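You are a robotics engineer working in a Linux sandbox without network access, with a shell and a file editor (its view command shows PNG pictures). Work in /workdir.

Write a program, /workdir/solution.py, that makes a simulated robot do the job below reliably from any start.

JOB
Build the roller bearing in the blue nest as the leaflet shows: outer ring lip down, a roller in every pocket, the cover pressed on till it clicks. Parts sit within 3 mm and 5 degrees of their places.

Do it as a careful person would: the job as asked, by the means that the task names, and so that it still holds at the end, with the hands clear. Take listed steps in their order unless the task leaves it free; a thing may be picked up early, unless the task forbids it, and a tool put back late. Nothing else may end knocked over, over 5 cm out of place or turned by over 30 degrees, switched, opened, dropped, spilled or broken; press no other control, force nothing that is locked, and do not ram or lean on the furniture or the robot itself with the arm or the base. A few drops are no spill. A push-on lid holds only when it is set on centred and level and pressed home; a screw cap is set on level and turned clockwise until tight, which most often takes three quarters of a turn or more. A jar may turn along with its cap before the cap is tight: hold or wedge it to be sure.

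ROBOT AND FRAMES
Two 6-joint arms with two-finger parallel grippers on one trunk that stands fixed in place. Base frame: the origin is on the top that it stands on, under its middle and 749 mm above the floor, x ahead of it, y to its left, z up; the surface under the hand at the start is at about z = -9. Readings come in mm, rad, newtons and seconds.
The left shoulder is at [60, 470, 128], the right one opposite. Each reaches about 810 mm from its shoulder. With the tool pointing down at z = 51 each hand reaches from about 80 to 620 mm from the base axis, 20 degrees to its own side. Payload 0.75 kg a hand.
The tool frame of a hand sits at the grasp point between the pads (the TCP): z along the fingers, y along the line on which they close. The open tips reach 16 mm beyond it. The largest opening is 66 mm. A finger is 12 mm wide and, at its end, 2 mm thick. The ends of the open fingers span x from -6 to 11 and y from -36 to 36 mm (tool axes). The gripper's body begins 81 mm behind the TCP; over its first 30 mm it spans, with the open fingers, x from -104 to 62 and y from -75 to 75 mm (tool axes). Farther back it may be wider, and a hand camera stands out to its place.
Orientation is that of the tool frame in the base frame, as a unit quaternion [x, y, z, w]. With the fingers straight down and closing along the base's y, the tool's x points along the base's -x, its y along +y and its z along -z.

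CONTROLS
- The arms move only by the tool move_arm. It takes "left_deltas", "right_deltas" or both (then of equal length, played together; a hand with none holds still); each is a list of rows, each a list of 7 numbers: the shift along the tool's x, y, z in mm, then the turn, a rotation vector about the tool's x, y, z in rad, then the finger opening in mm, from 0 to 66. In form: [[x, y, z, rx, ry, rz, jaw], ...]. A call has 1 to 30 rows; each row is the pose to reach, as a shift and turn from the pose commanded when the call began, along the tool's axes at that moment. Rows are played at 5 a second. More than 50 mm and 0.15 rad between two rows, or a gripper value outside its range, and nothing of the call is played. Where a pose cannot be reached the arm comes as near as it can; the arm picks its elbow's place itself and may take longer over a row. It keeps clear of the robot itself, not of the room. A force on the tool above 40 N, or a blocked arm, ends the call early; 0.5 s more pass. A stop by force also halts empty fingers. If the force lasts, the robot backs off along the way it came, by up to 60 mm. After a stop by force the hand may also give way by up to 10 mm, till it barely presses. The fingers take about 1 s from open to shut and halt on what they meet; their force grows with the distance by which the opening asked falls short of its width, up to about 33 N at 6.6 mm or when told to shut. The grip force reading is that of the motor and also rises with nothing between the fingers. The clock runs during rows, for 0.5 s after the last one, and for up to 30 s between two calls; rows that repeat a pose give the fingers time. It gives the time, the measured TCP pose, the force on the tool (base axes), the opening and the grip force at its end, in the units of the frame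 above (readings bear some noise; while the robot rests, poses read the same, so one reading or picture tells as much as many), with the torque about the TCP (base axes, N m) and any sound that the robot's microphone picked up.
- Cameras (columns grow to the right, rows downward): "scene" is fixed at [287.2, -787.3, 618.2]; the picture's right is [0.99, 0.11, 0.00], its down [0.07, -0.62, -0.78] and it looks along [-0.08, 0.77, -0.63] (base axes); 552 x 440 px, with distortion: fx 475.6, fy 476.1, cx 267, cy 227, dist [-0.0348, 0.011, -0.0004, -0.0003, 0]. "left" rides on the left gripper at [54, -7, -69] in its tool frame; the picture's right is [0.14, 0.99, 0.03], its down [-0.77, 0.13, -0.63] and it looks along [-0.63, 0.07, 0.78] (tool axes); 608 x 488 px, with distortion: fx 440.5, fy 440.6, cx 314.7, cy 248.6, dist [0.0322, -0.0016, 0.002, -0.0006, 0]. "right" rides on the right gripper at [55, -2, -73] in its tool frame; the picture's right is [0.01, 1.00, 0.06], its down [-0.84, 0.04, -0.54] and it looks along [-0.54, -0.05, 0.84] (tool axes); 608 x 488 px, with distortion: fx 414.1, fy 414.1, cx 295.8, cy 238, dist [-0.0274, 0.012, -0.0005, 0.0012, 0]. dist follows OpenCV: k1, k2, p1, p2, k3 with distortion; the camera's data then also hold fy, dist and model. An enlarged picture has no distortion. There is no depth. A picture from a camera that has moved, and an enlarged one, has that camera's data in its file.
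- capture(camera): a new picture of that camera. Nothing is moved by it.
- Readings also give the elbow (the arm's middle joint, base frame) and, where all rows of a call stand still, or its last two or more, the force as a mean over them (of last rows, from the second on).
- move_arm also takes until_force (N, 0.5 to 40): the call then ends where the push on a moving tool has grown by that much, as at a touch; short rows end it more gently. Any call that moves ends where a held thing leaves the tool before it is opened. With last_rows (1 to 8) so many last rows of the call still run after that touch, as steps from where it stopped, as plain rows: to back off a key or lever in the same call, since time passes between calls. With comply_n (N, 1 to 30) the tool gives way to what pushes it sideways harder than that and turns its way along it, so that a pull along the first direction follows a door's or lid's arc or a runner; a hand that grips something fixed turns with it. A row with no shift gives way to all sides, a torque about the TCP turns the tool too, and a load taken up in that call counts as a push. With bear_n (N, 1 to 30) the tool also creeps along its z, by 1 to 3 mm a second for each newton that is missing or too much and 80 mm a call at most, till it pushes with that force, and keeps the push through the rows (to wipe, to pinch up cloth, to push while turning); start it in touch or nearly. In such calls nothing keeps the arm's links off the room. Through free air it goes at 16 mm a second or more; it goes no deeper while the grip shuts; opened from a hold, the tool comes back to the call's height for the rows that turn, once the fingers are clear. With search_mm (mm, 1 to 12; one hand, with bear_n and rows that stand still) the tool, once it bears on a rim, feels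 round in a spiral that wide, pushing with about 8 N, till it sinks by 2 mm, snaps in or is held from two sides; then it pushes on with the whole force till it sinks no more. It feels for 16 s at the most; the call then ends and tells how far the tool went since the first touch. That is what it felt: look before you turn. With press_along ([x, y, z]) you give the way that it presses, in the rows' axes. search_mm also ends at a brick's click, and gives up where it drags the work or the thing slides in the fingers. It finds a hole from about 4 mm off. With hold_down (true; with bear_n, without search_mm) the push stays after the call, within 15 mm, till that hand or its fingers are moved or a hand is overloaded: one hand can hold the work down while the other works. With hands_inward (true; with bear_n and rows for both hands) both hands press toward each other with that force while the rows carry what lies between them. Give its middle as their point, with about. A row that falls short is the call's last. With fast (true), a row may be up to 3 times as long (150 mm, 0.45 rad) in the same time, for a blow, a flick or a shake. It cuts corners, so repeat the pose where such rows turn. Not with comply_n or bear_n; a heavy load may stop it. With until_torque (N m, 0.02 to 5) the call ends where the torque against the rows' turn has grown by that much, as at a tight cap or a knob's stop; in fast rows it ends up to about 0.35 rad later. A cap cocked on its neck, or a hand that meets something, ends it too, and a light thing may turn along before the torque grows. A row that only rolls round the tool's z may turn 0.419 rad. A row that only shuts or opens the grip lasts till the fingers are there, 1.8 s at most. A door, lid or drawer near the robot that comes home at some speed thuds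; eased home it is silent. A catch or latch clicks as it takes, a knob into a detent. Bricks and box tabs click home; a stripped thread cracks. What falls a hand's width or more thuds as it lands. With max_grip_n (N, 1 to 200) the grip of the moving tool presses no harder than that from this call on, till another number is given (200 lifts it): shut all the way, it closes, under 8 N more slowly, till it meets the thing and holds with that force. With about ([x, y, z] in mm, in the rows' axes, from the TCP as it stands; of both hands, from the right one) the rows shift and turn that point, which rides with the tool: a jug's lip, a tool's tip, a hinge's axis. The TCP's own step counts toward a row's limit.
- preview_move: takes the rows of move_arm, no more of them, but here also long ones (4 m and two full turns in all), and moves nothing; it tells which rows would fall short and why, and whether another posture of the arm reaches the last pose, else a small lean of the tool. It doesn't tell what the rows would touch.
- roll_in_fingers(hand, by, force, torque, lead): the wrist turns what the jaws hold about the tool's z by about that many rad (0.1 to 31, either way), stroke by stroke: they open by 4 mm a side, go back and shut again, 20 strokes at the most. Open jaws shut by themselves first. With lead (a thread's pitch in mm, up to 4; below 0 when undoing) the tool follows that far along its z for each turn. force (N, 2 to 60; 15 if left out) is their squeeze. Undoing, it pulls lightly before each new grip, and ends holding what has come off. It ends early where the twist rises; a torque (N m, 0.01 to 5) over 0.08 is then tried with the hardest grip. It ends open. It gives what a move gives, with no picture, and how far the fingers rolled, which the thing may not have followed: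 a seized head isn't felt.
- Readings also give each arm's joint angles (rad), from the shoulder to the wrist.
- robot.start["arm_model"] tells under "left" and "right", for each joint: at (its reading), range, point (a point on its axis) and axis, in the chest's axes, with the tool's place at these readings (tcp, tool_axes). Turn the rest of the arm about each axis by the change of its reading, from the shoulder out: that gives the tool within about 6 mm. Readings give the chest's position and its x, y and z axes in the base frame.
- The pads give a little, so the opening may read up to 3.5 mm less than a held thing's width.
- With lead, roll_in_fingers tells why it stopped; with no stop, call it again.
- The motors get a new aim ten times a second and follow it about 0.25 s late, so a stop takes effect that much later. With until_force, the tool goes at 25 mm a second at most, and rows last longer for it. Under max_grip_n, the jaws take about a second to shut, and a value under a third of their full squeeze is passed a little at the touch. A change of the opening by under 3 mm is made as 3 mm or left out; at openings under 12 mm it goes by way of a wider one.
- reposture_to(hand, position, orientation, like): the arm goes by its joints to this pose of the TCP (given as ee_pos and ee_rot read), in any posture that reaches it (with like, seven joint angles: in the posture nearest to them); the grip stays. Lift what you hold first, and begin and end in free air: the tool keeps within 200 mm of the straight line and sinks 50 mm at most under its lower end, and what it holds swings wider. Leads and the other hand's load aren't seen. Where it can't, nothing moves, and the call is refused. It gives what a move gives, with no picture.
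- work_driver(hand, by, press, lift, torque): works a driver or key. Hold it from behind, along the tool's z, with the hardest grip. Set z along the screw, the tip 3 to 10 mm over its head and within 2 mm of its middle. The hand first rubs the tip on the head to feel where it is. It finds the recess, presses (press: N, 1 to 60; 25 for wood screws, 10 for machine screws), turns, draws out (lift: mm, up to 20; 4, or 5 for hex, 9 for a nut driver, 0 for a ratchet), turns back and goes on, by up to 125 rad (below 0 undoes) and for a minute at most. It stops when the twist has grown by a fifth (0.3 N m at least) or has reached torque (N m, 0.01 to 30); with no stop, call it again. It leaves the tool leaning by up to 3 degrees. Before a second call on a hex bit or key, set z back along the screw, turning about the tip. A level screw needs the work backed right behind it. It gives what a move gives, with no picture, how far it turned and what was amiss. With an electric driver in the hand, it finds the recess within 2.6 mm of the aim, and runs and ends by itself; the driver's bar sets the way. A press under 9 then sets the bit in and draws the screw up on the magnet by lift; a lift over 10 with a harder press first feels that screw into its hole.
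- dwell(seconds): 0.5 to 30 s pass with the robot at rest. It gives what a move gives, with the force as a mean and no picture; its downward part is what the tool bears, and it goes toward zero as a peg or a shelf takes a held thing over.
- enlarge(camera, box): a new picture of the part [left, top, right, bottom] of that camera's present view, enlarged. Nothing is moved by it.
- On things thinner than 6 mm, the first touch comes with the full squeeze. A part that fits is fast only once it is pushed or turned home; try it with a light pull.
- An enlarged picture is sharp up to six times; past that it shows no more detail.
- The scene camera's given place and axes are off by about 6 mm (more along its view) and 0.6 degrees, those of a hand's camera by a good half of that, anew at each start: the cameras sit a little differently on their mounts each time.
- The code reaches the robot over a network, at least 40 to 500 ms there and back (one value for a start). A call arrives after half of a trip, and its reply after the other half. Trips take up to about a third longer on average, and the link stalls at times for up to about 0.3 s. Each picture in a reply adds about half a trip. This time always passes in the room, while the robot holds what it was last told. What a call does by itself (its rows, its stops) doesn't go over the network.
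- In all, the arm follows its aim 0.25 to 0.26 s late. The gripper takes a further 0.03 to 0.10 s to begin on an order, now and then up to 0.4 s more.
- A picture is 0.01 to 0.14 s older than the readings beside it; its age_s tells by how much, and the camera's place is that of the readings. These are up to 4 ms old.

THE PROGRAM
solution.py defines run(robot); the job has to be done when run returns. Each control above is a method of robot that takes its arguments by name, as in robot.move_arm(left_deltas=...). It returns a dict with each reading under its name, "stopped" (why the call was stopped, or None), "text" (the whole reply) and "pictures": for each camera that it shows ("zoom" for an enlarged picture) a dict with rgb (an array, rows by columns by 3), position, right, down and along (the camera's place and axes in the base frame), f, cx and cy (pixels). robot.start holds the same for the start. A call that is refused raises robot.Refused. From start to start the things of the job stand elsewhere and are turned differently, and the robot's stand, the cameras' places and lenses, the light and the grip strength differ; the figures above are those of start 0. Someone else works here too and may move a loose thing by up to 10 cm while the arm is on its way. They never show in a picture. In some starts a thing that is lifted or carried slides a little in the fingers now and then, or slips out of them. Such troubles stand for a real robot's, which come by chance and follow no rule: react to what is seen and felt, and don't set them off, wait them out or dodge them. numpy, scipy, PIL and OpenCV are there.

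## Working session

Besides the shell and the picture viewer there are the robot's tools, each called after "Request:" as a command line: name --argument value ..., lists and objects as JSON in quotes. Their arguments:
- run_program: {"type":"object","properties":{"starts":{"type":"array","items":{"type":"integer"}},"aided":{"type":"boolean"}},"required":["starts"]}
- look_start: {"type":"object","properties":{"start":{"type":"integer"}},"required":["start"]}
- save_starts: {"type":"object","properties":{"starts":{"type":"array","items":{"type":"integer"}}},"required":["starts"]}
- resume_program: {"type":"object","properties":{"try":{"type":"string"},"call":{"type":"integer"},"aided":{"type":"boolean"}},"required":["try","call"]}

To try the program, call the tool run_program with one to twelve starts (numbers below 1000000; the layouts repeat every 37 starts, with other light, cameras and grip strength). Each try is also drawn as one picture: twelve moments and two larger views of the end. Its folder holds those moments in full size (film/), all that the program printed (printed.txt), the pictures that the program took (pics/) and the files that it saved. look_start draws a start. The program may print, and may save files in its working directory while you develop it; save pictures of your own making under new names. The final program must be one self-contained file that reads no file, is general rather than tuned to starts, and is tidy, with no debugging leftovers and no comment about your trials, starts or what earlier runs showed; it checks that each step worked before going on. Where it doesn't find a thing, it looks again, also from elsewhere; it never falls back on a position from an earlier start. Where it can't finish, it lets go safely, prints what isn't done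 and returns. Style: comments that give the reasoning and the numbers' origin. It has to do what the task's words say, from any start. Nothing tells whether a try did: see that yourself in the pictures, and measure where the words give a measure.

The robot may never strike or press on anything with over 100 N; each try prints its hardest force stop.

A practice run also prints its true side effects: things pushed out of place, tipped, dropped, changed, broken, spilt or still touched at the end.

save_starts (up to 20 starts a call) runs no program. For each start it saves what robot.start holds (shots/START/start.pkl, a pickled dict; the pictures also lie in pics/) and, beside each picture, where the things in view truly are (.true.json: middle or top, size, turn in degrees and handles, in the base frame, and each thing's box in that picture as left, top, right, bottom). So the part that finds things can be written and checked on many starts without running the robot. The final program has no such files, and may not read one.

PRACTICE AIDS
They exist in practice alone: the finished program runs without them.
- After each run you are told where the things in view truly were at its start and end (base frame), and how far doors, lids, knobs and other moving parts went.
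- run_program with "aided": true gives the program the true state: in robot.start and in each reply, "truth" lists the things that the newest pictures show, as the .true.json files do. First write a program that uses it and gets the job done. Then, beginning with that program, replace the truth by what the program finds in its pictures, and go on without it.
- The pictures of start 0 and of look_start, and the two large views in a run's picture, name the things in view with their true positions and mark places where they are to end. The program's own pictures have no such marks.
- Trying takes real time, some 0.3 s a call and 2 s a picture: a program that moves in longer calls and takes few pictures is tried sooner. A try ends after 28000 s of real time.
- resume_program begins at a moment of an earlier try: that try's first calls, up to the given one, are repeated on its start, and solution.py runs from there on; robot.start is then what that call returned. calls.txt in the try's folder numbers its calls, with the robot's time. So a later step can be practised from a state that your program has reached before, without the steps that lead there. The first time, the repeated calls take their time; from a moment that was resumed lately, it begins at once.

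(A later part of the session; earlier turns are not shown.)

View /workdir/tmp/m2.png

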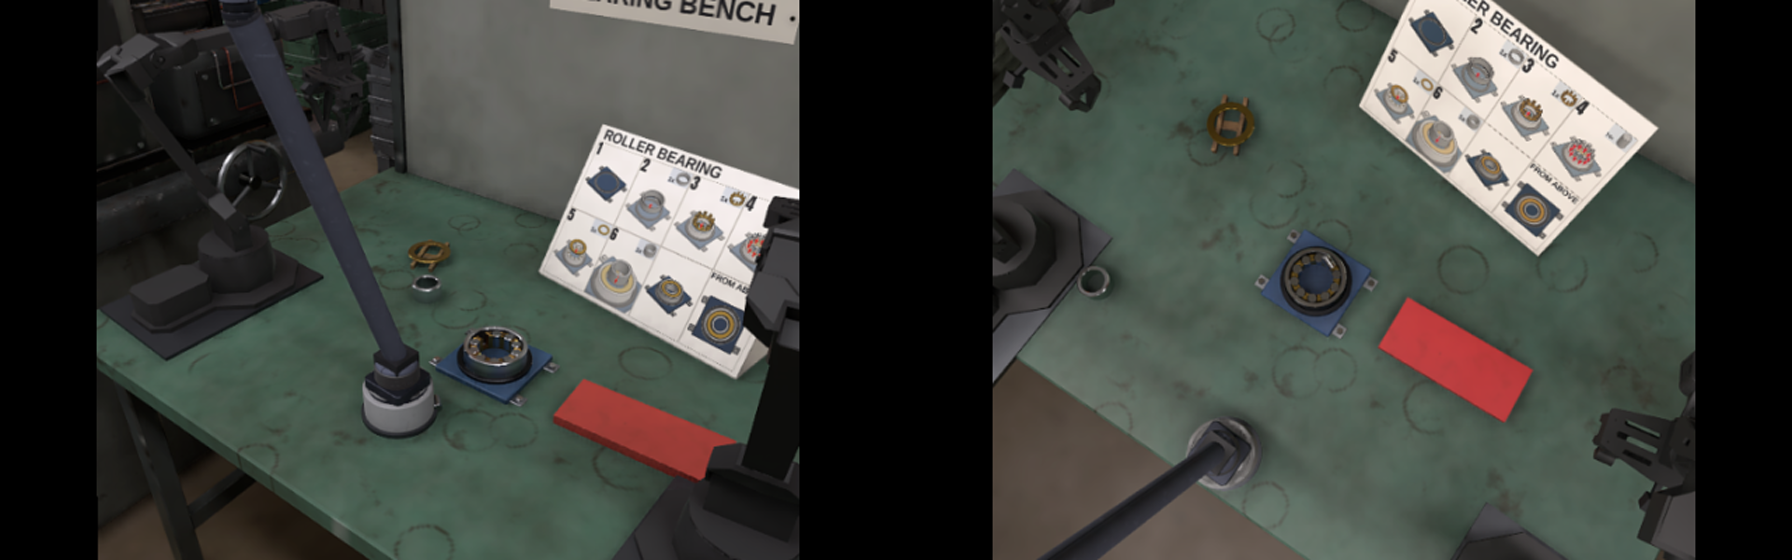

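```bash
cd /workdir && cat build.sh && wc -l src/*.py && cat src/a_head.py src/b_arm.py
```

```text
#!/bin/bash
cd /workdir
if [ "$1" = final ]; then cat src/[a-z]_*.py | grep -v '#DBG' > solution.py; else cat src/[a-z]_*.py dev/hooks.py $@ > solution.py; fi
python3 -c "import solution"
  116 src/a_head.py
  241 src/b_arm.py
  158 src/c_view.py
   87 src/d_calib.py
  193 src/e_shapes.py
  255 src/f_bench.py
  147 src/g_plan.py
  461 src/h_job.py
 1658 total
"""Builds the roller bearing in the blue nest."""
from collections import namedtuple
from functools import cached_property
from itertools import product

import cv2
import numpy as np
from scipy import ndimage
from scipy.spatial import cKDTree
from scipy.spatial.transform import Rotation

UP = np.array([0.0, 0.0, 1.0])
OPEN = 66.0
# The middle between the fingertips' ends in the tool frame, as the hands' cameras show it.
TIP = np.array([2.8, 0.0, 15.7])


class Trouble(Exception):
    """A step did not turn out as it should."""


# ---------------------------------------------------------------- geometry

def rot_z(a):
    c, s = np.cos(a), np.sin(a)
    return np.array([[c, -s, 0], [s, c, 0], [0, 0, 1.0]])


def rot_y(a):
    c, s = np.cos(a), np.sin(a)
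    return np.array([[c, 0, s], [0, 1.0, 0], [-s, 0, c]])


def rot_of(vector):
    return cv2.Rodrigues(np.asarray(vector, float))[0]


def turn_of(rot):
    return Rotation.from_matrix(rot).as_rotvec()


def pose_of(place=(0, 0, 0), rot=None):
    pose = np.eye(4)
    pose[:3, 3] = place
    if rot is not None:
        pose[:3, :3] = rot
    return pose


def inverse(pose):
    return pose_of(-pose[:3, :3].T @ pose[:3, 3], pose[:3, :3].T)


def carry(pose, points):
    return np.asarray(points, float) @ pose[:3, :3].T + pose[:3, 3]


def shifted(pose, by):
    return pose_of(pose[:3, 3] + by, pose[:3, :3])


def at_height(pose, z):
    return shifted(pose, UP * (z - pose[2, 3]))


def nudged(pose, step):
    """The pose shifted by step[:3] and turned about its own origin by step[3:]."""
    return pose_of(pose[:3, 3] + step[:3], rot_of(step[3:6]) @ pose[:3, :3])


def step_between(a, b):
    return np.r_[b[:3, 3] - a[:3, 3], turn_of(b[:3, :3] @ a[:3, :3].T)]


def lean_of(pose):
    return np.arccos(np.clip(pose[2, 2], -1, 1))


def heading(vector):
    return np.arctan2(vector[1], vector[0])


def unit(angle):
    return np.stack([np.cos(angle), np.sin(angle), np.zeros_like(angle)], -1)


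def wrap(angle, period=2 * np.pi):
    return (angle + period / 2) % period - period / 2


def apart(a, b):
    """Distance seen from above."""
    d = np.asarray(a)[..., :2] - np.asarray(b)[..., :2]
    return np.hypot(d[..., 0], d[..., 1])


def tool_rot(yaw, lean=0.0):
    """Fingers down, the camera looking toward yaw; lean swings the fingertips that way."""
    return rot_z(yaw) @ rot_y(np.pi - lean)


def finger(side, jaw, backs):
    """Corners of a finger's sections, backs mm behind its end, in the tool frame: it is a wedge
    with an end of 10 by 1.5 mm."""
    return np.array([TIP + [x * (5 + .27 * back), side * (jaw / 2 + y), -back]
                     for back in backs for x in (-1, 0, 1) for y in (.06 * back, 1.5 + .43 * back)])


def blur(image, sigma):
    return cv2.GaussianBlur(image, (0, 0), sigma)


def vertex(before, at, after):
    """Where the parabola through three neighbouring values peaks."""
    return (before - after) / (2 * np.minimum(before + after - 2 * at, -1e-9))


# ---------------------------------------------------------------- the arms

class Arm:
    """One arm: its kinematics, its calibration and moves that allow for joint friction.

    Poses are true poses in the bench frame (the base frame with z = 0 on the bench)
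    unless they are called nominal, which is what the motors read.
    """

    # Spread of the unknowns that the survey finds: six joint zeros (rad), the foot's shift
    # (mm) and lean (rad), the camera's shift (mm) and turn (rad) on its bracket.
    SPREAD = np.array([.015, .01, .01, .05, .05, .05, 2, 2, 2, .005, .005, 3, 3, 3, .005, .005, .005])
    # The joints are springs (N mm per rad) with friction. BAND is half the dead band of each,
    # TRIFLE the change for which a joint is not set going at all (rad).
    SPRING = np.array([43e3, 145e3, 400e3, 10e3, 37e3, 10e3])
    BAND = np.array([.002, .005, .004, .001, .002, .003])
    TRIFLE = np.array([.0008, .002, .0015, .003, .003, .005])

    def __init__(self, robot, hand):
        self.robot, self.hand = robot, hand
        self.side = 1.0 if hand == "right" else -1.0
        model = robot.start["arm_model"][hand]
        shoulder, elbow, wrist = (np.array(model["point"][i], float) for i in (1, 3, 5))
        self.shoulder = shoulder + np.round(robot.start["chest position"])
        self.upper, self.fore = np.linalg.norm(elbow - shoulder), np.linalg.norm(wrist - elbow)
        self.palm = np.linalg.norm(model["tcp"] - wrist)
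        out = unit(self.side * model["at"][0])
        self.crook = np.arctan2((elbow - shoulder) @ out, (elbow - shoulder)[2]) - model["at"][1]
        self.limits = np.delete(np.array(model["range"]), 2, axis=0)
        self.errors = np.zeros(len(self.SPREAD))
        # The part in the fingers, and its pose in the tool frame.
        self.part, self.hold = None, None
        self.slack, self.clicked = np.zeros(6), False
        self.read(robot.start)
        self.aim = self.aim_for(self.q, self.slack)
        self.jaw = OPEN
        self.lens = robot.start["pictures"][hand]
        self.mount = inverse(self.forward(self.q)) @ camera_pose(self.lens)

    def forward(self, q):
        """Nominal tool pose for six joint angles."""
        rot = rot_z(self.side * q[0]) @ rot_y(q[1])
        place = self.shoulder + (rot @ rot_y(self.crook))[:, 2] * self.upper
        rot = rot @ rot_y(q[2])
        place = place + rot[:, 2] * self.fore
        rot = rot @ rot_z(self.side * q[3]) @ rot_y(q[4]) @ rot_z(self.side * q[5])
        return pose_of(place + rot[:, 2] * self.palm, rot)

    def backward(self, pose):
        """Joint angles (elbow up, wrist unflipped) for a nominal tool pose."""
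        wrist = pose[:3, 3] - pose[:3, 2] * self.palm - self.shoulder
        cosine = (wrist @ wrist - self.upper ** 2 - self.fore ** 2) / (2 * self.upper * self.fore)
        bend = np.arccos(np.clip(cosine, -1, 1))
        pitch = (np.arctan2(np.hypot(*wrist[:2]), wrist[2])
                 - np.arctan2(self.fore * np.sin(bend), self.upper + self.fore * np.cos(bend)))
        rest = (rot_z(heading(wrist)) @ rot_y(pitch + bend)).T @ pose[:3, :3]
        return np.array([self.side * heading(wrist), pitch - self.crook, bend + self.crook,
                         self.side * heading(rest[:, 2]), lean_of(rest),
                         self.side * np.arctan2(rest[2, 1], -rest[2, 0])])

    def foot(self, errors):
        rot = rot_of([errors[9], errors[10], 0])
        return pose_of(self.shoulder + errors[6:9] - rot @ self.shoulder, rot)

    def tool_at(self, q, errors=None):
        errors = self.errors if errors is None else errors
        return self.foot(errors) @ self.forward(q + errors[:6])

    def camera_at(self, q, errors=None):
        errors = self.errors if errors is None else errors
        return self.tool_at(q, errors) @ nudged(self.mount, errors[11:])

    def joints_for(self, pose):
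        return self.backward(inverse(self.foot(self.errors)) @ pose) - self.errors[:6]

    @property
    def pose(self):
        return self.tool_at(self.q)

    @property
    def point(self):
        """The point that matters, in the tool frame: the held part's foot, else the fingertips."""
        return self.hold[:3, 3] if self.part else TIP

    @property
    def load(self):
        return self.part.shape.weight if self.part else 0

    def miss(self, pose):
        """The shift of that point and the turn that would bring the tool to the pose."""
        return step_between(self.pose @ pose_of(self.point), pose @ pose_of(self.point))

    def read(self, reply):
        rot = Rotation.from_quat(reply[self.hand + "_ee_rot"]).as_matrix()
        self.q = self.backward(pose_of(reply[self.hand + "_ee_pos"], rot))
        self.width = reply[self.hand + "_gripper_width"]
        self.force = np.array(reply[self.hand + "_contact_force"])  #DBG
        self.stopped = reply.get("stopped") or "fell short" * ("out of reach" in reply["text"])
        self.clicked |= any(line.startswith("heard") and ("snap" in line or "click" in line)
                            for line in reply["text"].splitlines())

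    def send(self, aims, **options):
        """Plays joint aims, one a row unless a row would be too long. False if the robot cut the
        move short."""
        legs = list(zip([self.aim, *aims], aims))
        lengths = [np.linalg.norm(step_between(*map(self.forward, leg)).reshape(2, 3), axis=1) for leg in legs]
        aims = [aim for leg, length in zip(legs, lengths) for aim in np.linspace(*leg, 2 + int(max(length / [49, .14])))[1:]]
        for first in range(0, len(aims), 30):
            back = inverse(self.forward(self.aim))
            steps = [back @ self.forward(aim) for aim in aims[first:first + 30]]
            rows = [[*map(float, s[:3, 3]), *map(float, turn_of(s[:3, :3])), float(self.jaw)]
                    for s in steps]
            self.read(self.robot.move_arm(**{self.hand + "_deltas": rows}, **options))
            self.aim = aims[first:first + 30][-1]
            if self.stopped:
                self.aim = self.aim_for(self.q, 0)
                break
        # The thinnest thing held is 7 mm thick.
        if self.part and (self.width < 3 or "left the tool" in self.stopped):
            name, self.part = self.part.shape.name, None
            raise Trouble(f"the {name} slipped out of the fingers")
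        return not self.stopped

    def levers(self, q):
        """How far the point that matters goes for a turn of each joint: (3, 6), mm per rad."""
        here = carry(self.forward(q), self.point)
        return np.array([carry(self.forward(q + d), self.point) - here for d in np.eye(6) * 1e-5]).T / 1e-5

    def aim_for(self, q, slack, push=0.0):
        """The aim under which the joints come to rest at q, having last turned toward slack,
        and push down with that force."""
        # The arm's own weight sags the shoulder and adds to its friction as it reaches out.
        reach = np.array([0, np.sin(q[1] + self.crook) + .6 * np.sin(q[1] + q[2]), 0, 0, 0, 0])
        return (q + slack * (self.BAND + .009 * reach) - .016 * reach
                + (self.load - push) * self.levers(q)[2] / self.SPRING)

    def follow(self, path, hold=1, free=True, **options):
        """Takes the joints along a path. In free air, what they miss it by corrects the
        reckoning of where they are aimed, which the readings do not tell."""
        turned_at, aims, moved = self.q, [], np.zeros(6, bool)
        for q in path:
            moving = abs(q - turned_at) > self.TRIFLE
            self.slack = np.where(moving, np.sign(q - turned_at), self.slack)
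            turned_at, moved = np.where(moving, q, turned_at), moved | moving
            aims.append(np.where(moved, self.aim_for(q, self.slack), self.aim))
        if not self.send(aims + aims[-1:] * hold, **options):
            return False
        if free:
            miss = (path[-1] - self.q) * moved
            self.aim = self.aim - miss + .5 * np.clip(miss, -4 * self.TRIFLE, 4 * self.TRIFLE)
        return True

    def move(self, *poses, speed=150.0, **options):
        """Straight lines through the poses, easing in and out; speed in mm/s."""
        poses = [self.pose, *poses]
        steps = [step_between(a, b) for a, b in zip(poses, poses[1:])]
        # Rows come five a second; 0.075 rad a row leaves room for the easing's peak.
        ends = np.cumsum([0] + [max(np.linalg.norm(s[:3]) * 5 / speed, np.linalg.norm(s[3:]) / .075, 1e-6)
                                for s in steps])
        count = max(2, int(np.ceil(ends[-1])))
        path = []
        for t in ends[-1] * (1 - np.cos(np.pi * np.arange(1, count + 1) / count)) / 2:
            i = min(np.searchsorted(ends, t), len(steps)) - 1
            path.append(self.joints_for(nudged(poses[i], steps[i] * (t - ends[i]) / (ends[i + 1] - ends[i]))))
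        return self.follow(path, **options)

    def settle(self, pose, across=0.7, height=2.0, tries=10):
        """Corrects what is left of a move, in free air. The joints slip in jumps of about a
        millimetre, so it may take several goes. It gives up where something blocks the way."""
        before, stalls = np.inf, 0
        for left in range(tries, -1, -1):
            miss = self.miss(pose)
            far, askew = np.linalg.norm(miss[:3]), np.linalg.norm(miss[3:]) > .025
            if np.hypot(*miss[:2]) < across and abs(miss[2]) < height and not askew:
                return True
            before, stalls = far, stalls + 1 if far > 3.5 and abs(before - far) < .2 * far else 0
            goal = self.joints_for(pose)
            if not askew:
                # The wrist is left alone, and the height if it will do: each joint adds its own jump.
                miss[2] *= abs(miss[2]) > .7 * height
                goal = self.q + np.r_[np.linalg.solve(self.levers(self.q)[:, :3], miss[:3]), 0, 0, 0]
            if not left or stalls == 2 or not self.follow([(self.q + goal) / 2, goal]):
                return False

    def bear(self, pose, push, circle=0.0):
        """Pushes down at the pose with that force, while the wrist leads the fingertips once
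        round a circle of that radius. The force is shared out among the joints' springs; an aim
        straight below the pose would make the fingers skid."""
        aim = self.aim_for(self.joints_for(pose), 0, push)
        rounds = [aim + np.r_[0, 0, 0, way] * circle / self.palm for way in unit(np.linspace(0, 8, 12)) if circle]
        return self.send([*np.linspace(self.aim, aim, 4)[1:], *rounds, aim, aim])

    def swing(self, start, end):
        """Poses from start to end round the shoulder, with the wrist rolling within its range."""
        polar, tilts = [], []
        for pose in (start, end):
            bearing, yaw = heading(pose[:3, 3] - self.shoulder), heading(pose[:3, 1]) - np.pi / 2
            polar.append([apart(pose[:3, 3], self.shoulder), bearing, pose[2, 3], wrap(yaw - bearing)])
            tilts.append(rot_z(-yaw) @ pose[:3, :3])
        shares, turn = np.linspace(0, 1, 13)[1:], turn_of(tilts[1] @ tilts[0].T)
        return [pose_of(self.shoulder * [1, 1, 0] + radius * unit(bearing) + z * UP,
                        rot_z(bearing + roll) @ rot_of(share * turn) @ tilts[0])
                for share, (radius, bearing, z, roll) in zip(shares, np.linspace(*polar, 13)[1:])]

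    def strain(self, pose):
        """A cost for holding the pose: infinite out of reach, and high near full stretch, where
        the arm moves in larger jumps and its friction can read as a force that stops it, and near
        its own foot."""
        q = self.joints_for(pose)
        spare = self.upper + self.fore - np.linalg.norm(pose[:3, 3] - pose[:3, 2] * self.palm - self.shoulder)
        room = np.min(np.minimum(q - self.limits[:, 0], self.limits[:, 1] - q))
        if spare < 8 or room < .04:
            return np.inf
        return ((max(100 - spare, 0) / 27) ** 2 + (max(.3 - room, 0) / .2) ** 2 + (q[5] / 2) ** 2
                + (max(180 - apart(pose[:3, 3], self.shoulder), 0) / 10) ** 2)

    def set_jaw(self, jaw, **options):
        self.jaw = min(jaw, OPEN)
        return self.send([self.aim] * 2, **options)

    def look(self, at=None):
        """A picture of this hand's camera, enlarged to what holds the given points."""
        if at is not None:
            local = carry(inverse(self.camera_at(self.q)), at)
            pixels = local[:, :2] / local[:, 2:] * self.lens["f"] + [self.lens["cx"], self.lens["cy"]]
            whole = np.array(self.lens["rgb"].shape[1::-1])
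            low, high = np.clip([pixels.min(0) - 35, pixels.max(0) + 35], 0, whole)
            size = whole * max(.3, *(high - low) / whole)
            if size[0] < .9 * whole[0]:
                low = np.clip((low + high - size) / 2, 0, whole - size)
                box = np.r_[low, low + size].astype(int).tolist()
                return View(self, self.robot.enlarge(camera=self.hand, box=box)["pictures"]["zoom"])
        return View(self, self.robot.capture(camera=self.hand)["pictures"][self.hand])

    def over(self, radius, bearing, z, roll=0.0, lean=0.0):
        """A tool pose in polar terms about the shoulder; angles in degrees, toward the middle."""
        angle = self.side * np.radians(bearing)
        place = self.shoulder * [1, 1, 0] + radius * unit(angle) + z * UP
        return pose_of(place, tool_rot(angle + self.side * np.radians(roll), np.radians(lean)))
```

```bash
cd /workdir && sed -n 1,420p src/h_job.py
```

```text
# ---------------------------------------------------------------- the job

# Poses as Arm.over takes them. The survey covers each arm's side of the bench from above the
# leaflet's reach; the turned looks at its end tell the wrist's errors from the camera's.
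HOME = (230, 10, 250)
SURVEY = ([(200, b, 240, 0, -30) for b in (-15, 25, 65, 105, 140)]
          + [(270, b, 240, 0, -10) for b in (115, 88, 62, 36, 10, -15)]
          + [(350, -5, 240), (360, 15, 240), (390, 35, 240), (380, 55, 240, 0, -5), (380, 75, 240, 0, -5),
             (460, 65, 240), (460, 48, 240, 0, 5), (440, 60, 180, 70, -10), (380, 50, 160, 140),
             (380, 60, 150, 0, 15), (420, 65, 180, -70, -10), (400, 55, 160, -140)])
# Poses to choose from for later looks, once it is known what stands in the way.
LOOKOUTS = [(radius, bearing, 210, 0, lean) for bearing in range(-20, 145, 10)
            for radius in (200, 260, 320, 380, 440, 490) for lean in (-30, -12, 5)
            if radius * np.sin(np.radians(bearing)) > -70]


class Job:
    def __init__(self, robot):
        self.arms = [Arm(robot, hand) for hand in ("left", "right")]
        self.arm, self.bench, self.jammed, self.misled = self.arms[0], None, False, 0
        self.unused = np.ones(2 * len(LOOKOUTS))

    # ------------------------------------------------------------ getting about

    def use(self, arm):
        """One arm works at a time; the other waits at its own side."""
        if arm is not self.arm:
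            self.go_home()
            self.arm = arm
        return arm

    def go_home(self):
        self.travel(self.arm.over(*HOME))

    def travel(self, goal):
        """Swings to the goal, by way of a higher pose nearer the shoulder if something is in the
        way. The joints' friction can read as a force and stop it; then it goes on more slowly."""
        arm = self.arm

        def room(way):
            return min(12, *(min(hand_clearance(p, (0, arm.jaw), self.bench.obstacles(p[:3, 3], 250)))
                             - 50 * np.isinf(arm.strain(p)) for p in way[:-1])) if self.bench else 12

        for speed in (150, 80, 40):
            ways = [arm.swing(arm.pose, goal)]
            if room(ways[0]) < 12:
                ends = [arm.side * np.degrees(heading(pose[:3, 3] - arm.shoulder)) for pose in (arm.pose, goal)]
                for z, radius in product((170, 240), (330, 250)):
                    first, second = (arm.over(radius, bearing, z) for bearing in ends)
                    ways.append(arm.swing(arm.pose, first) + arm.swing(first, second) + arm.swing(second, goal))
                ways.sort(key=room, reverse=True)
                note('  way', [room(w) for w in ways])  #DBG
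            if arm.move(*ways[0], speed=speed / (1 + arm.load / 4)):
                return
        raise Trouble("the arm's way is blocked")

    def rise(self):
        """Straight up, till the fingertips or what they hold are at the height for travel."""
        arm = self.arm
        up = shifted(arm.pose, UP * max(TRAVEL - carry(arm.pose, arm.point)[2], 0))
        arm.move(up, speed=60)
        arm.settle(up, 6, 5, 3)

    # ------------------------------------------------------------ looking

    def get_bearings(self):
        views = []
        for self.arm in self.arms:
            self.go_home()
        for self.arm in self.arms:
            for pose in SURVEY:
                self.arm.move(self.arm.over(*pose))
                views.append(self.arm.look())
            self.arm.bench_tint = bench_tint(views[-len(SURVEY):])
            self.arm.sample = views[-1]
            self.go_home()
        for view in views:
            view.bare = bench_mask(view)
        calibrate(self.arms, views, (24, 12, 4))
        self.bench = Bench(self.arms, views)

    def look_round(self, grid, count):
        """Takes stock of the grid from the lookouts that together show it best, preferring
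        those that have not been used yet."""
        spots = np.pad(grid.points[::20, ::20].reshape(-1, 2), ((0, 0), (0, 1))) + 20 * UP
        lookouts, sights, eyes = [(arm, arm.over(*pose)) for arm in self.arms for pose in LOOKOUTS], [], []
        obstacles = self.bench.obstacles(spots[0], np.inf)
        obstacles = obstacles[obstacles[:, 2] > 100]
        for arm, pose in lookouts:
            to_sample = arm.sample.tool @ inverse(pose)
            eyes.append(carry(inverse(to_sample), arm.sample.eye))
            safe = arm.strain(pose) < 3 and min(hand_clearance(pose, (0, OPEN), obstacles)) > 30
            slant = apart(spots, eyes[-1]) / eyes[-1][2]
            sights.append(safe * arm.sample.shows(carry(to_sample, spots)) * np.clip(1.3 - slant, 0, .8))
        need, worth, chosen = np.ones(len(spots)), self.unused.copy(), []
        for _ in range(count):
            chosen.append(np.argmax(worth * (sights @ need)))
            need *= 1 - .7 * sights[chosen[-1]]
            worth *= np.minimum(apart(eyes, eyes[chosen[-1]]) / 90, 1)
        self.unused[chosen] *= .7
        views = []
        for i in sorted(chosen, key=lambda i: (lookouts[i][0] is not self.arm, i)):
            self.use(lookouts[i][0]).jaw = OPEN
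            self.travel(lookouts[i][1])
            views.append(self.arm.look(spots))
        self.bench.take_stock(views, grid)

    def find(self, shape):
        """A loose part of that kind. If none is known, or the known ones keep proving false, the
        nest and then the whole bench are searched."""
        bench = self.bench
        if self.misled > 1:
            bench.parts, self.misled = [p for p in bench.parts if p.support > .55 or p not in bench.loose(shape)], 0
        for grid, count in ((grid_round(bench.nest[:3, 3], 60), 5), (bench.whole, 30)):
            if not bench.loose(shape):
                self.look_round(grid, count)
        if not bench.loose(shape):
            bench.ghosts.clear()
            raise Trouble(f"no loose {shape.name} was found")
        return bench.loose(shape)[0]

    def confirm(self, part):
        """Measures the part from just above it, and makes sure that it is still there."""
        view = self.arm.look(part.points())
        pose, support = best_fit(part.shape, jittered(part.pose), [view], SLIDING)
        note('  see', pose[:3, 3] - part.place, support, doubt(part.shape, pose, [view]))  #DBG
        if support - doubt(part.shape, pose, [view]) < {LYING: .35, ROLLER: .55}.get(part.shape, .65):
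            self.bench.ghosts.append(part.place)
            self.bench.parts.remove(part)
            raise Trouble(f"the {part.shape.name} is not where it was seen")
        if part.shape is OUTER: note('  lip', fit(LIP, pose, [view], (1, 1, 1, .001, .001, .001))[1])  #DBG
        if part.shape is OUTER and fit(LIP, pose, [view], (1, 1, 1, .001, .001, .001))[1] < .45:
            raise Trouble("the outer ring's lip does not show at its foot")
        part.pose = pose if part.shape.period else pose_of(pose[:3, 3], part.pose[:3, :3])

    def check_hold(self, view):
        """Measures the held part in the fingers, where it may have slid and turned between the pads."""
        arm, axes = self.arm, view.tool[:3, :3]
        shape = LIFTED if arm.part.shape is ROLLER else arm.part.shape
        pose, support = fit(shape, view.tool @ arm.hold, [view], (.4, .4, .2, .005, .005, .005), axes)
        slides = [pose_of(TIP + [x, 0, z], rot_y(turn)) @ pose_of(-TIP)
                  for x in (-3, 0, 3) for z in (-3, 0, 3, 6) for turn in (-.12, 0, .12)]
        slid, better = best_fit(shape, [view.tool @ s @ arm.hold for s in slides], [view], (2, .5, 2, .02, .08, .02), axes)
        note('  hold', arm.width, *(x for p, s in ((pose, support), (slid, better)) for x in (step_between(arm.hold, inverse(view.tool) @ p) * [1, 1, 1, 57, 57, 57], s)))  #DBG
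        if max(support, better) < .4:
            raise Trouble(f"the {shape.name} is askew in the fingers")
        arm.hold = inverse(view.tool) @ (slid if better > support + .12 else pose)

    def look_at_bearing(self):
        """A close picture of the bearing, in which its place is measured anew."""
        bench = self.bench
        self.rise()
        # This puts the bearing in the middle of the picture, between the open fingers.
        grips = [Grip(pose_of(OUTER.height * UP, tool_rot(0, lean)) @ pose_of((30, 0, -52)), OPEN) for lean in (0, .3)]
        obstacles = bench.obstacles(bench.nest[:3, 3], 240)
        options = [(awkwardness(arm, tool, (OPEN, OPEN), obstacles) + 10 * (arm is not self.arm)
                    + 3 * np.linalg.norm(step_between(arm.pose, tool)[3:]), arm, tool)
                   for arm in self.arms for grip in grips for tool in (p @ grip.tool for p in alike(OUTER, bench.nest))]
        _, arm, tool = min(options, key=lambda option: option[0])
        self.use(arm).jaw = OPEN
        self.travel(tool)
        view = arm.look(carry(bench.nest, OUTER.points))
        # The cage may have been turned a little.
        turned = [bench.nest @ pose_of(rot=rot_z(yaw)) for yaw in np.radians([0, -3, 3, -6, 6, -9, 9, -12, 12])]
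        before = bench.nest  #DBG
        bench.nest = best_fit(bench.assembly(), turned, [view], (1, 1, .02, .001, .001, .03))[0]
        note('  bearing', step_between(before, bench.nest)[[0, 1, 5]] * [1, 1, 57])  #DBG
        bench.nest = pose_of(bench.nest[:3, 3], rot_z(heading(bench.nest[:3, 0])))
        return view

    def inspect(self, part):
        """Measures a part in the bearing. True if it sits in its seat."""
        bench, shape = self.bench, part.shape
        view = self.look_at_bearing()
        seat = bench.seat_pose(part.seat)
        guesses = [seat @ pose_of(z * UP, rot_z(np.radians(yaw)))
                   for z in range(0, 31, 3) for yaw in range(0, shape.period or 1, 3)]
        spread = (.3, .3, 2, .001, .001, .001) if shape is ROLLER else (2, 2, 2, .03, .03, .1 if shape.period else .001)
        part.pose, support = best_fit(shape, guesses, [view], spread)
        off = part.place - seat[:3, 3]
        note('  inspect', off, np.degrees(lean_of(part.pose)), support)  #DBG
        if shape is ROLLER:
            bench.count_rollers(view)
            if any(p.seat is part.seat for p in bench.fitted):
                return True
        if support - doubt(shape, part.pose, [view]) < .5 or (shape is ROLLER and off[2] < 1.5):
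            raise Trouble(f"the {shape.name} is not in its seat")
        # Half of what the job allows.
        if shape is ROLLER or np.hypot(*off[:2]) > 1.5 or off[2] > 1.5 + (shape is COVER) or lean_of(part.pose) > .03:
            return False
        if shape is CAGE:
            bench.nest[:3, :3] = rot_z(heading(part.pose[:3, 0]))
        bench.fitted = [p for p in bench.fitted if p is not part] + [part]
        return True

    # ------------------------------------------------------------ taking and leaving

    def feel_down(self, start, end, part):
        """Lowers the open fingers round the part, in steps too short to press hard if they land on something."""
        arm, way = self.arm, step_between(start, end)
        for share in np.linspace(0, 1, 2 + int(-way[2] / 9))[1:]:
            step = nudged(start, share * way)
            free = arm.move(step, speed=25, free=False) and arm.miss(step)[2] > -5
            if not free:
                break
        else:
            arm.settle(end, 1, 1.3)
        note('  at grip', -arm.miss(end) * [1, 1, 1, 57, 57, 57])  #DBG
        if not free or np.hypot(*arm.miss(end)[:2]) > 3.5 or arm.miss(end)[2] < -3:
            self.bench.felt += [carry(arm.pose, finger(side, arm.width, [-1])) for side in (-1, 1)]
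            raise Trouble(f"the fingers do not get round the {part.shape.name}")

    def take(self, part, move):
        self.misled += 1
        if np.isinf(move.cost):
            self.bench.ghosts.append(part.place)
            self.bench.parts.remove(part)
            raise Trouble(f"the {part.shape.name} is out of reach")
        arm, grip, part.pose = self.use(move.arm), move.grip, move.start
        note('TAKE', part.shape.name, part.place, '->', move.goal[:3, 3], arm.hand, move.cost, 'lean', -np.degrees(np.arcsin(grip.tool[2, 0])), *['tip', grip.tool[2, 1], grip.scoop is not None] * (grip.gap < 10), 'roll', [np.degrees(arm.joints_for(p @ grip.tool)[5]).round() for p in (part.pose, move.goal)])  #DBG
        arm.jaw = OPEN
        self.travel(drawn_back(part.pose @ grip.tool))
        self.confirm(part)
        tool = part.pose @ grip.tool
        arm.jaw = min(grip.width + grip.gap, OPEN)
        # The fingers come down along their own plane, from above all that stands round the part.
        way = UP - tool[2, 1] * tool[:3, 1]
        top = min(self.bench.obstacles(part.place, part.shape.radius + 25)[:, 2].max() + 8, TRAVEL)
        high, above = (shifted(tool, way / way[2] * (z - carry(tool, TIP)[2])) for z in (carry(arm.pose, TIP)[2], top))
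        arm.move(high, above, speed=60)
        arm.settle(above, 1.5, 3)
        self.feel_down(above, tool, part)
        # The closing fingers draw the part to their middle.
        arm.hold = inverse(arm.pose) @ part.pose
        arm.hold[1, 3] = inverse(grip.tool)[1, 3]
        if grip.scoop is not None:
            self.feel_down(tool, part.pose @ grip.scoop, part)
            arm.hold = inverse(grip.scoop) @ pose_of(carry(grip.scoop, TIP) * [0, 1, 0])
        arm.set_jaw(0)
        note('  shut', arm.width - grip.width)  #DBG
        # The pads give, so the opening reads up to 3.5 mm less than the part's width.
        if not -4.5 < arm.width - grip.width < 2:
            raise Trouble(f"the fingers did not close on the {part.shape.name}")
        arm.part, self.misled, self.bench.felt = part, 0, []
        self.bench.parts.remove(part)
        self.rise()

    def let_go(self):
        """Opens the fingers once the arm has stopped bearing the part's weight."""
        arm = self.arm
        heavy, arm.part = arm.part and arm.part.shape is OUTER, None
        if heavy:
            arm.bear(arm.pose, 0)
        arm.set_jaw(arm.width + GAP_LEAVING + 1)

    def put_down(self, pose):
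        """Sets the held part down so, as a loose one."""
        arm, part = self.arm, self.arm.part
        tool = pose @ inverse(arm.hold)
        self.travel(shifted(tool, TRAVEL * UP))
        arm.move(shifted(tool, 6 * UP), speed=50)
        arm.settle(shifted(tool, 6 * UP), 2, 2)
        arm.move(shifted(tool, -UP), speed=15, free=False)
        note('  put down', -arm.miss(tool) * [1, 1, 1, 57, 57, 57])  #DBG
        self.let_go()
        part.pose = pose
        self.bench.parts.append(part)
        self.rise()

    def set_aside(self, part, move):
        self.take(part, move)
        self.put_down(move.goal)
        self.look_round(grid_round(part.place, part.shape.radius + 50), 3)

    # ------------------------------------------------------------ fitting

    def lower(self, tool):
        """Takes the tool down to the pose, in steps too short to press hard. The parts' chamfers
        are too rough to guide them under a plain push, so where one catches it is circled under
        a light load."""
        arm, circles = self.arm, [(5, 2.5), (6, 4), (8, 5)]
        while True:
            left = max(arm.pose[2, 3] - 5 - tool[2, 3], 0)
            arm.move(shifted(tool, left * UP), speed=15, free=False)
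            note('    lower', left, rot_z(-arm.side * arm.q[0]) @ -arm.miss(tool)[:3], arm.force)  #DBG
            if arm.miss(tool)[2] + left > -2.7:
                if not left:
                    return True
            elif circles:
                arm.bear(at_height(tool, arm.pose[2, 3]), *circles.pop(0))
                note('    circle', -arm.miss(tool)[:3])  #DBG
            else:
                return False

    def set_in(self, goal):
        """Brings the held part to its seat (a pose in the nest's frame), or as near above it as
        the fingers can get, which stay over the outer ring."""
        arm, bench, shape = self.arm, self.bench, self.arm.part.shape
        # The height in the nest at which the part's foot first meets a close fit.
        mouth = {OUTER: NEST.height, ROLLER: CAGE.height, INNER: CAGE.height}.get(shape, OUTER.height)
        for _ in range(4):
            self.travel(at_height(bench.nest @ goal, TRAVEL) @ inverse(arm.hold))
            view = arm.look()
            self.check_hold(view)
            # The nest is measured in the same picture, so that the arm's errors cancel.
            nest, support = fit(bench.assembly(), bench.nest, [view], (1, 1, .02, .001, .001, .003))
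            note('  nest', step_between(bench.nest, nest)[[0, 1, 5]] * [1, 1, 57], support)  #DBG
            tool = nest @ goal @ inverse(arm.hold)
            near = shifted(tool, UP * (mouth + 3 - goal[2, 3]))
            tool = shifted(tool, -1.5 * UP) if shape is OUTER else tips_at(tool, nest[2, 3] + OUTER.height + 2)
            near = at_height(near, max(near[2, 3], tool[2, 3] + 1))
            for pose, across in ((shifted(near, 7 * UP), 1.2), (near, .7)):
                arm.move(pose, speed=30)
                arm.settle(pose, across)
                note('    over', rot_z(-arm.side * arm.q[0]) @ -arm.miss(pose)[:3])  #DBG
            if self.lower(tool):
                if shape in (CAGE, COVER):
                    # These drop the last bit unguided.
                    arm.settle(tool, .6, 3)
                    note('    drop', -arm.miss(tool)[:3])  #DBG
                arm.part.pose = arm.pose @ arm.hold
                return self.let_go()
            self.rise()
        raise Trouble(f"the {shape.name} does not go in")

    def press(self, part, pushes):
        """Presses a part home with the fingertips, evenly on both sides of its bore."""
        shape, bench = part.shape, self.bench
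        jaw = min(shape.bore + shape.radius - 1.5, OPEN) if shape.bore else 4
        obstacles = bench.obstacles(part.place, 240, *bench.fitted)
        grip = Grip(tool_with(shape.height * UP, 0, 0), jaw)
        level = pose_of(part.place, bench.nest[:3, :3])
        (_, pose), arm = min(((best_turn(a, grip, 0, alike(shape, level), obstacles), a) for a in self.arms),
                             key=lambda option: option[0][0])
        self.use(arm).jaw = jaw
        above = shifted(pose @ grip.tool, 6 * UP)
        home = pose_of(bench.seat_pose(part.seat)[:3, 3], pose[:3, :3]) @ grip.tool
        self.travel(shifted(above, 15 * UP))
        arm.move(above, speed=30)
        arm.settle(above, 1)
        arm.move(shifted(above, -7 * UP), speed=15, free=False)
        for push, circle in pushes:
            done = arm.bear(at_height(home, arm.pose[2, 3]), push, circle)
            note('    press', push, circle, rot_z(-arm.side * arm.q[0]) @ -arm.miss(home)[:3], arm.miss(home)[3:] * 57, rot_z(-arm.side * arm.q[0]) @ arm.force)  #DBG
            if not done or (arm.clicked if shape is COVER else arm.miss(home)[2] > -.7):
                break
        arm.bear(arm.pose, 0)
        self.rise()

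    def fit_in(self, shape):
        """One step toward having another part of this kind in the bearing."""
        bench, seats = self.bench, self.bench.free_seats(shape)
        if not seats:
            return
        part = (bench.strays() or [self.find(shape)])[0]
        if part.shape is LYING and shape is ROLLER:
            upright = plan_upright(bench, self.arms, part)
            note('upright costs', upright.cost)  #DBG
            if upright.cost < 20:
                return self.set_aside(part, upright)
        if part.shape is not shape:
            return self.set_aside(part, plan_aside(bench, self.arms, part))
        if self.jammed or min(apart(part.place, bench.seat_pose(seat)[:3, 3]) for seat in seats) > 2:
            move = plan(bench, self.arms, part, grips_of(shape), [(0, turned(bench.seat_pose(seat))) for seat in seats])
            self.jammed = False
            self.take(part, move)
            self.set_in(inverse(bench.nest) @ move.goal)
        else:
            bench.parts.remove(part)
        part.seat = min(seats, key=lambda seat: apart(part.place, bench.seat_pose(seat)[:3, 3]))
        for presses_left in (3, 2, 1, 0):
            if self.inspect(part):
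                return
            if presses_left:
                self.press(part, ((6, 3), (8, 4), (10, 5), (14, 3), (20, 3), (24, 0)))
        self.jammed = True
        raise Trouble(f"the {shape.name} does not sit right")

    @property
    def clicked(self):
        return any(arm.clicked for arm in self.arms)

    def click_cover(self):
        """Presses harder and harder, up to the 25 N and more that a push fit may take."""
        cover = next(p for p in self.bench.fitted if p.shape is COVER)
        if not self.clicked:
            self.press(cover, ((6, 2), (12, 0), (17, 0), (21, 0), (24, 0), (27, 0), (30, 0), (34, 0), (38, 0)))
        if not (self.inspect(cover) and self.clicked):
            raise Trouble("the cover has not clicked home")

    # ------------------------------------------------------------ the whole

    def free_hand(self):
        """Puts a held part back, or beside the nest if it came from there, and lifts the hand."""
        arm, bench, part = self.arm, self.bench, self.arm.part
        if part:
            self.rise()
            poses = [part.pose]
            if apart(part.place, bench.nest[:3, 3]) < 70:
                poses = [p for _, spot in parking_spots(bench, self.arms, part) for p in alike(part.shape, pose_of(spot))]
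            grip = Grip(inverse(arm.hold), arm.width)
            self.put_down(best_turn(arm, grip, GAP_LEAVING, poses, bench.obstacles(part.place, 450))[1])
        elif arm.jaw == 0:
            self.let_go()
        self.rise()

    def recover(self):
        """After a step that went wrong: frees the hand and sees how things stand round it."""
        self.free_hand()
        bench, place = self.bench, carry(self.arm.pose, TIP)
        if apart(place, bench.nest[:3, 3]) < 100 and bench.free_seats(COVER) and not bench.free_seats(CAGE):
            if bench.free_seats(ROLLER):
                bench.count_rollers(self.look_at_bearing())
        self.look_round(grid_round(place, 165), 6)

    def persist(self, step, *arguments, attempts=12):
        for attempt in range(attempts):
            try:
                if attempt:
```

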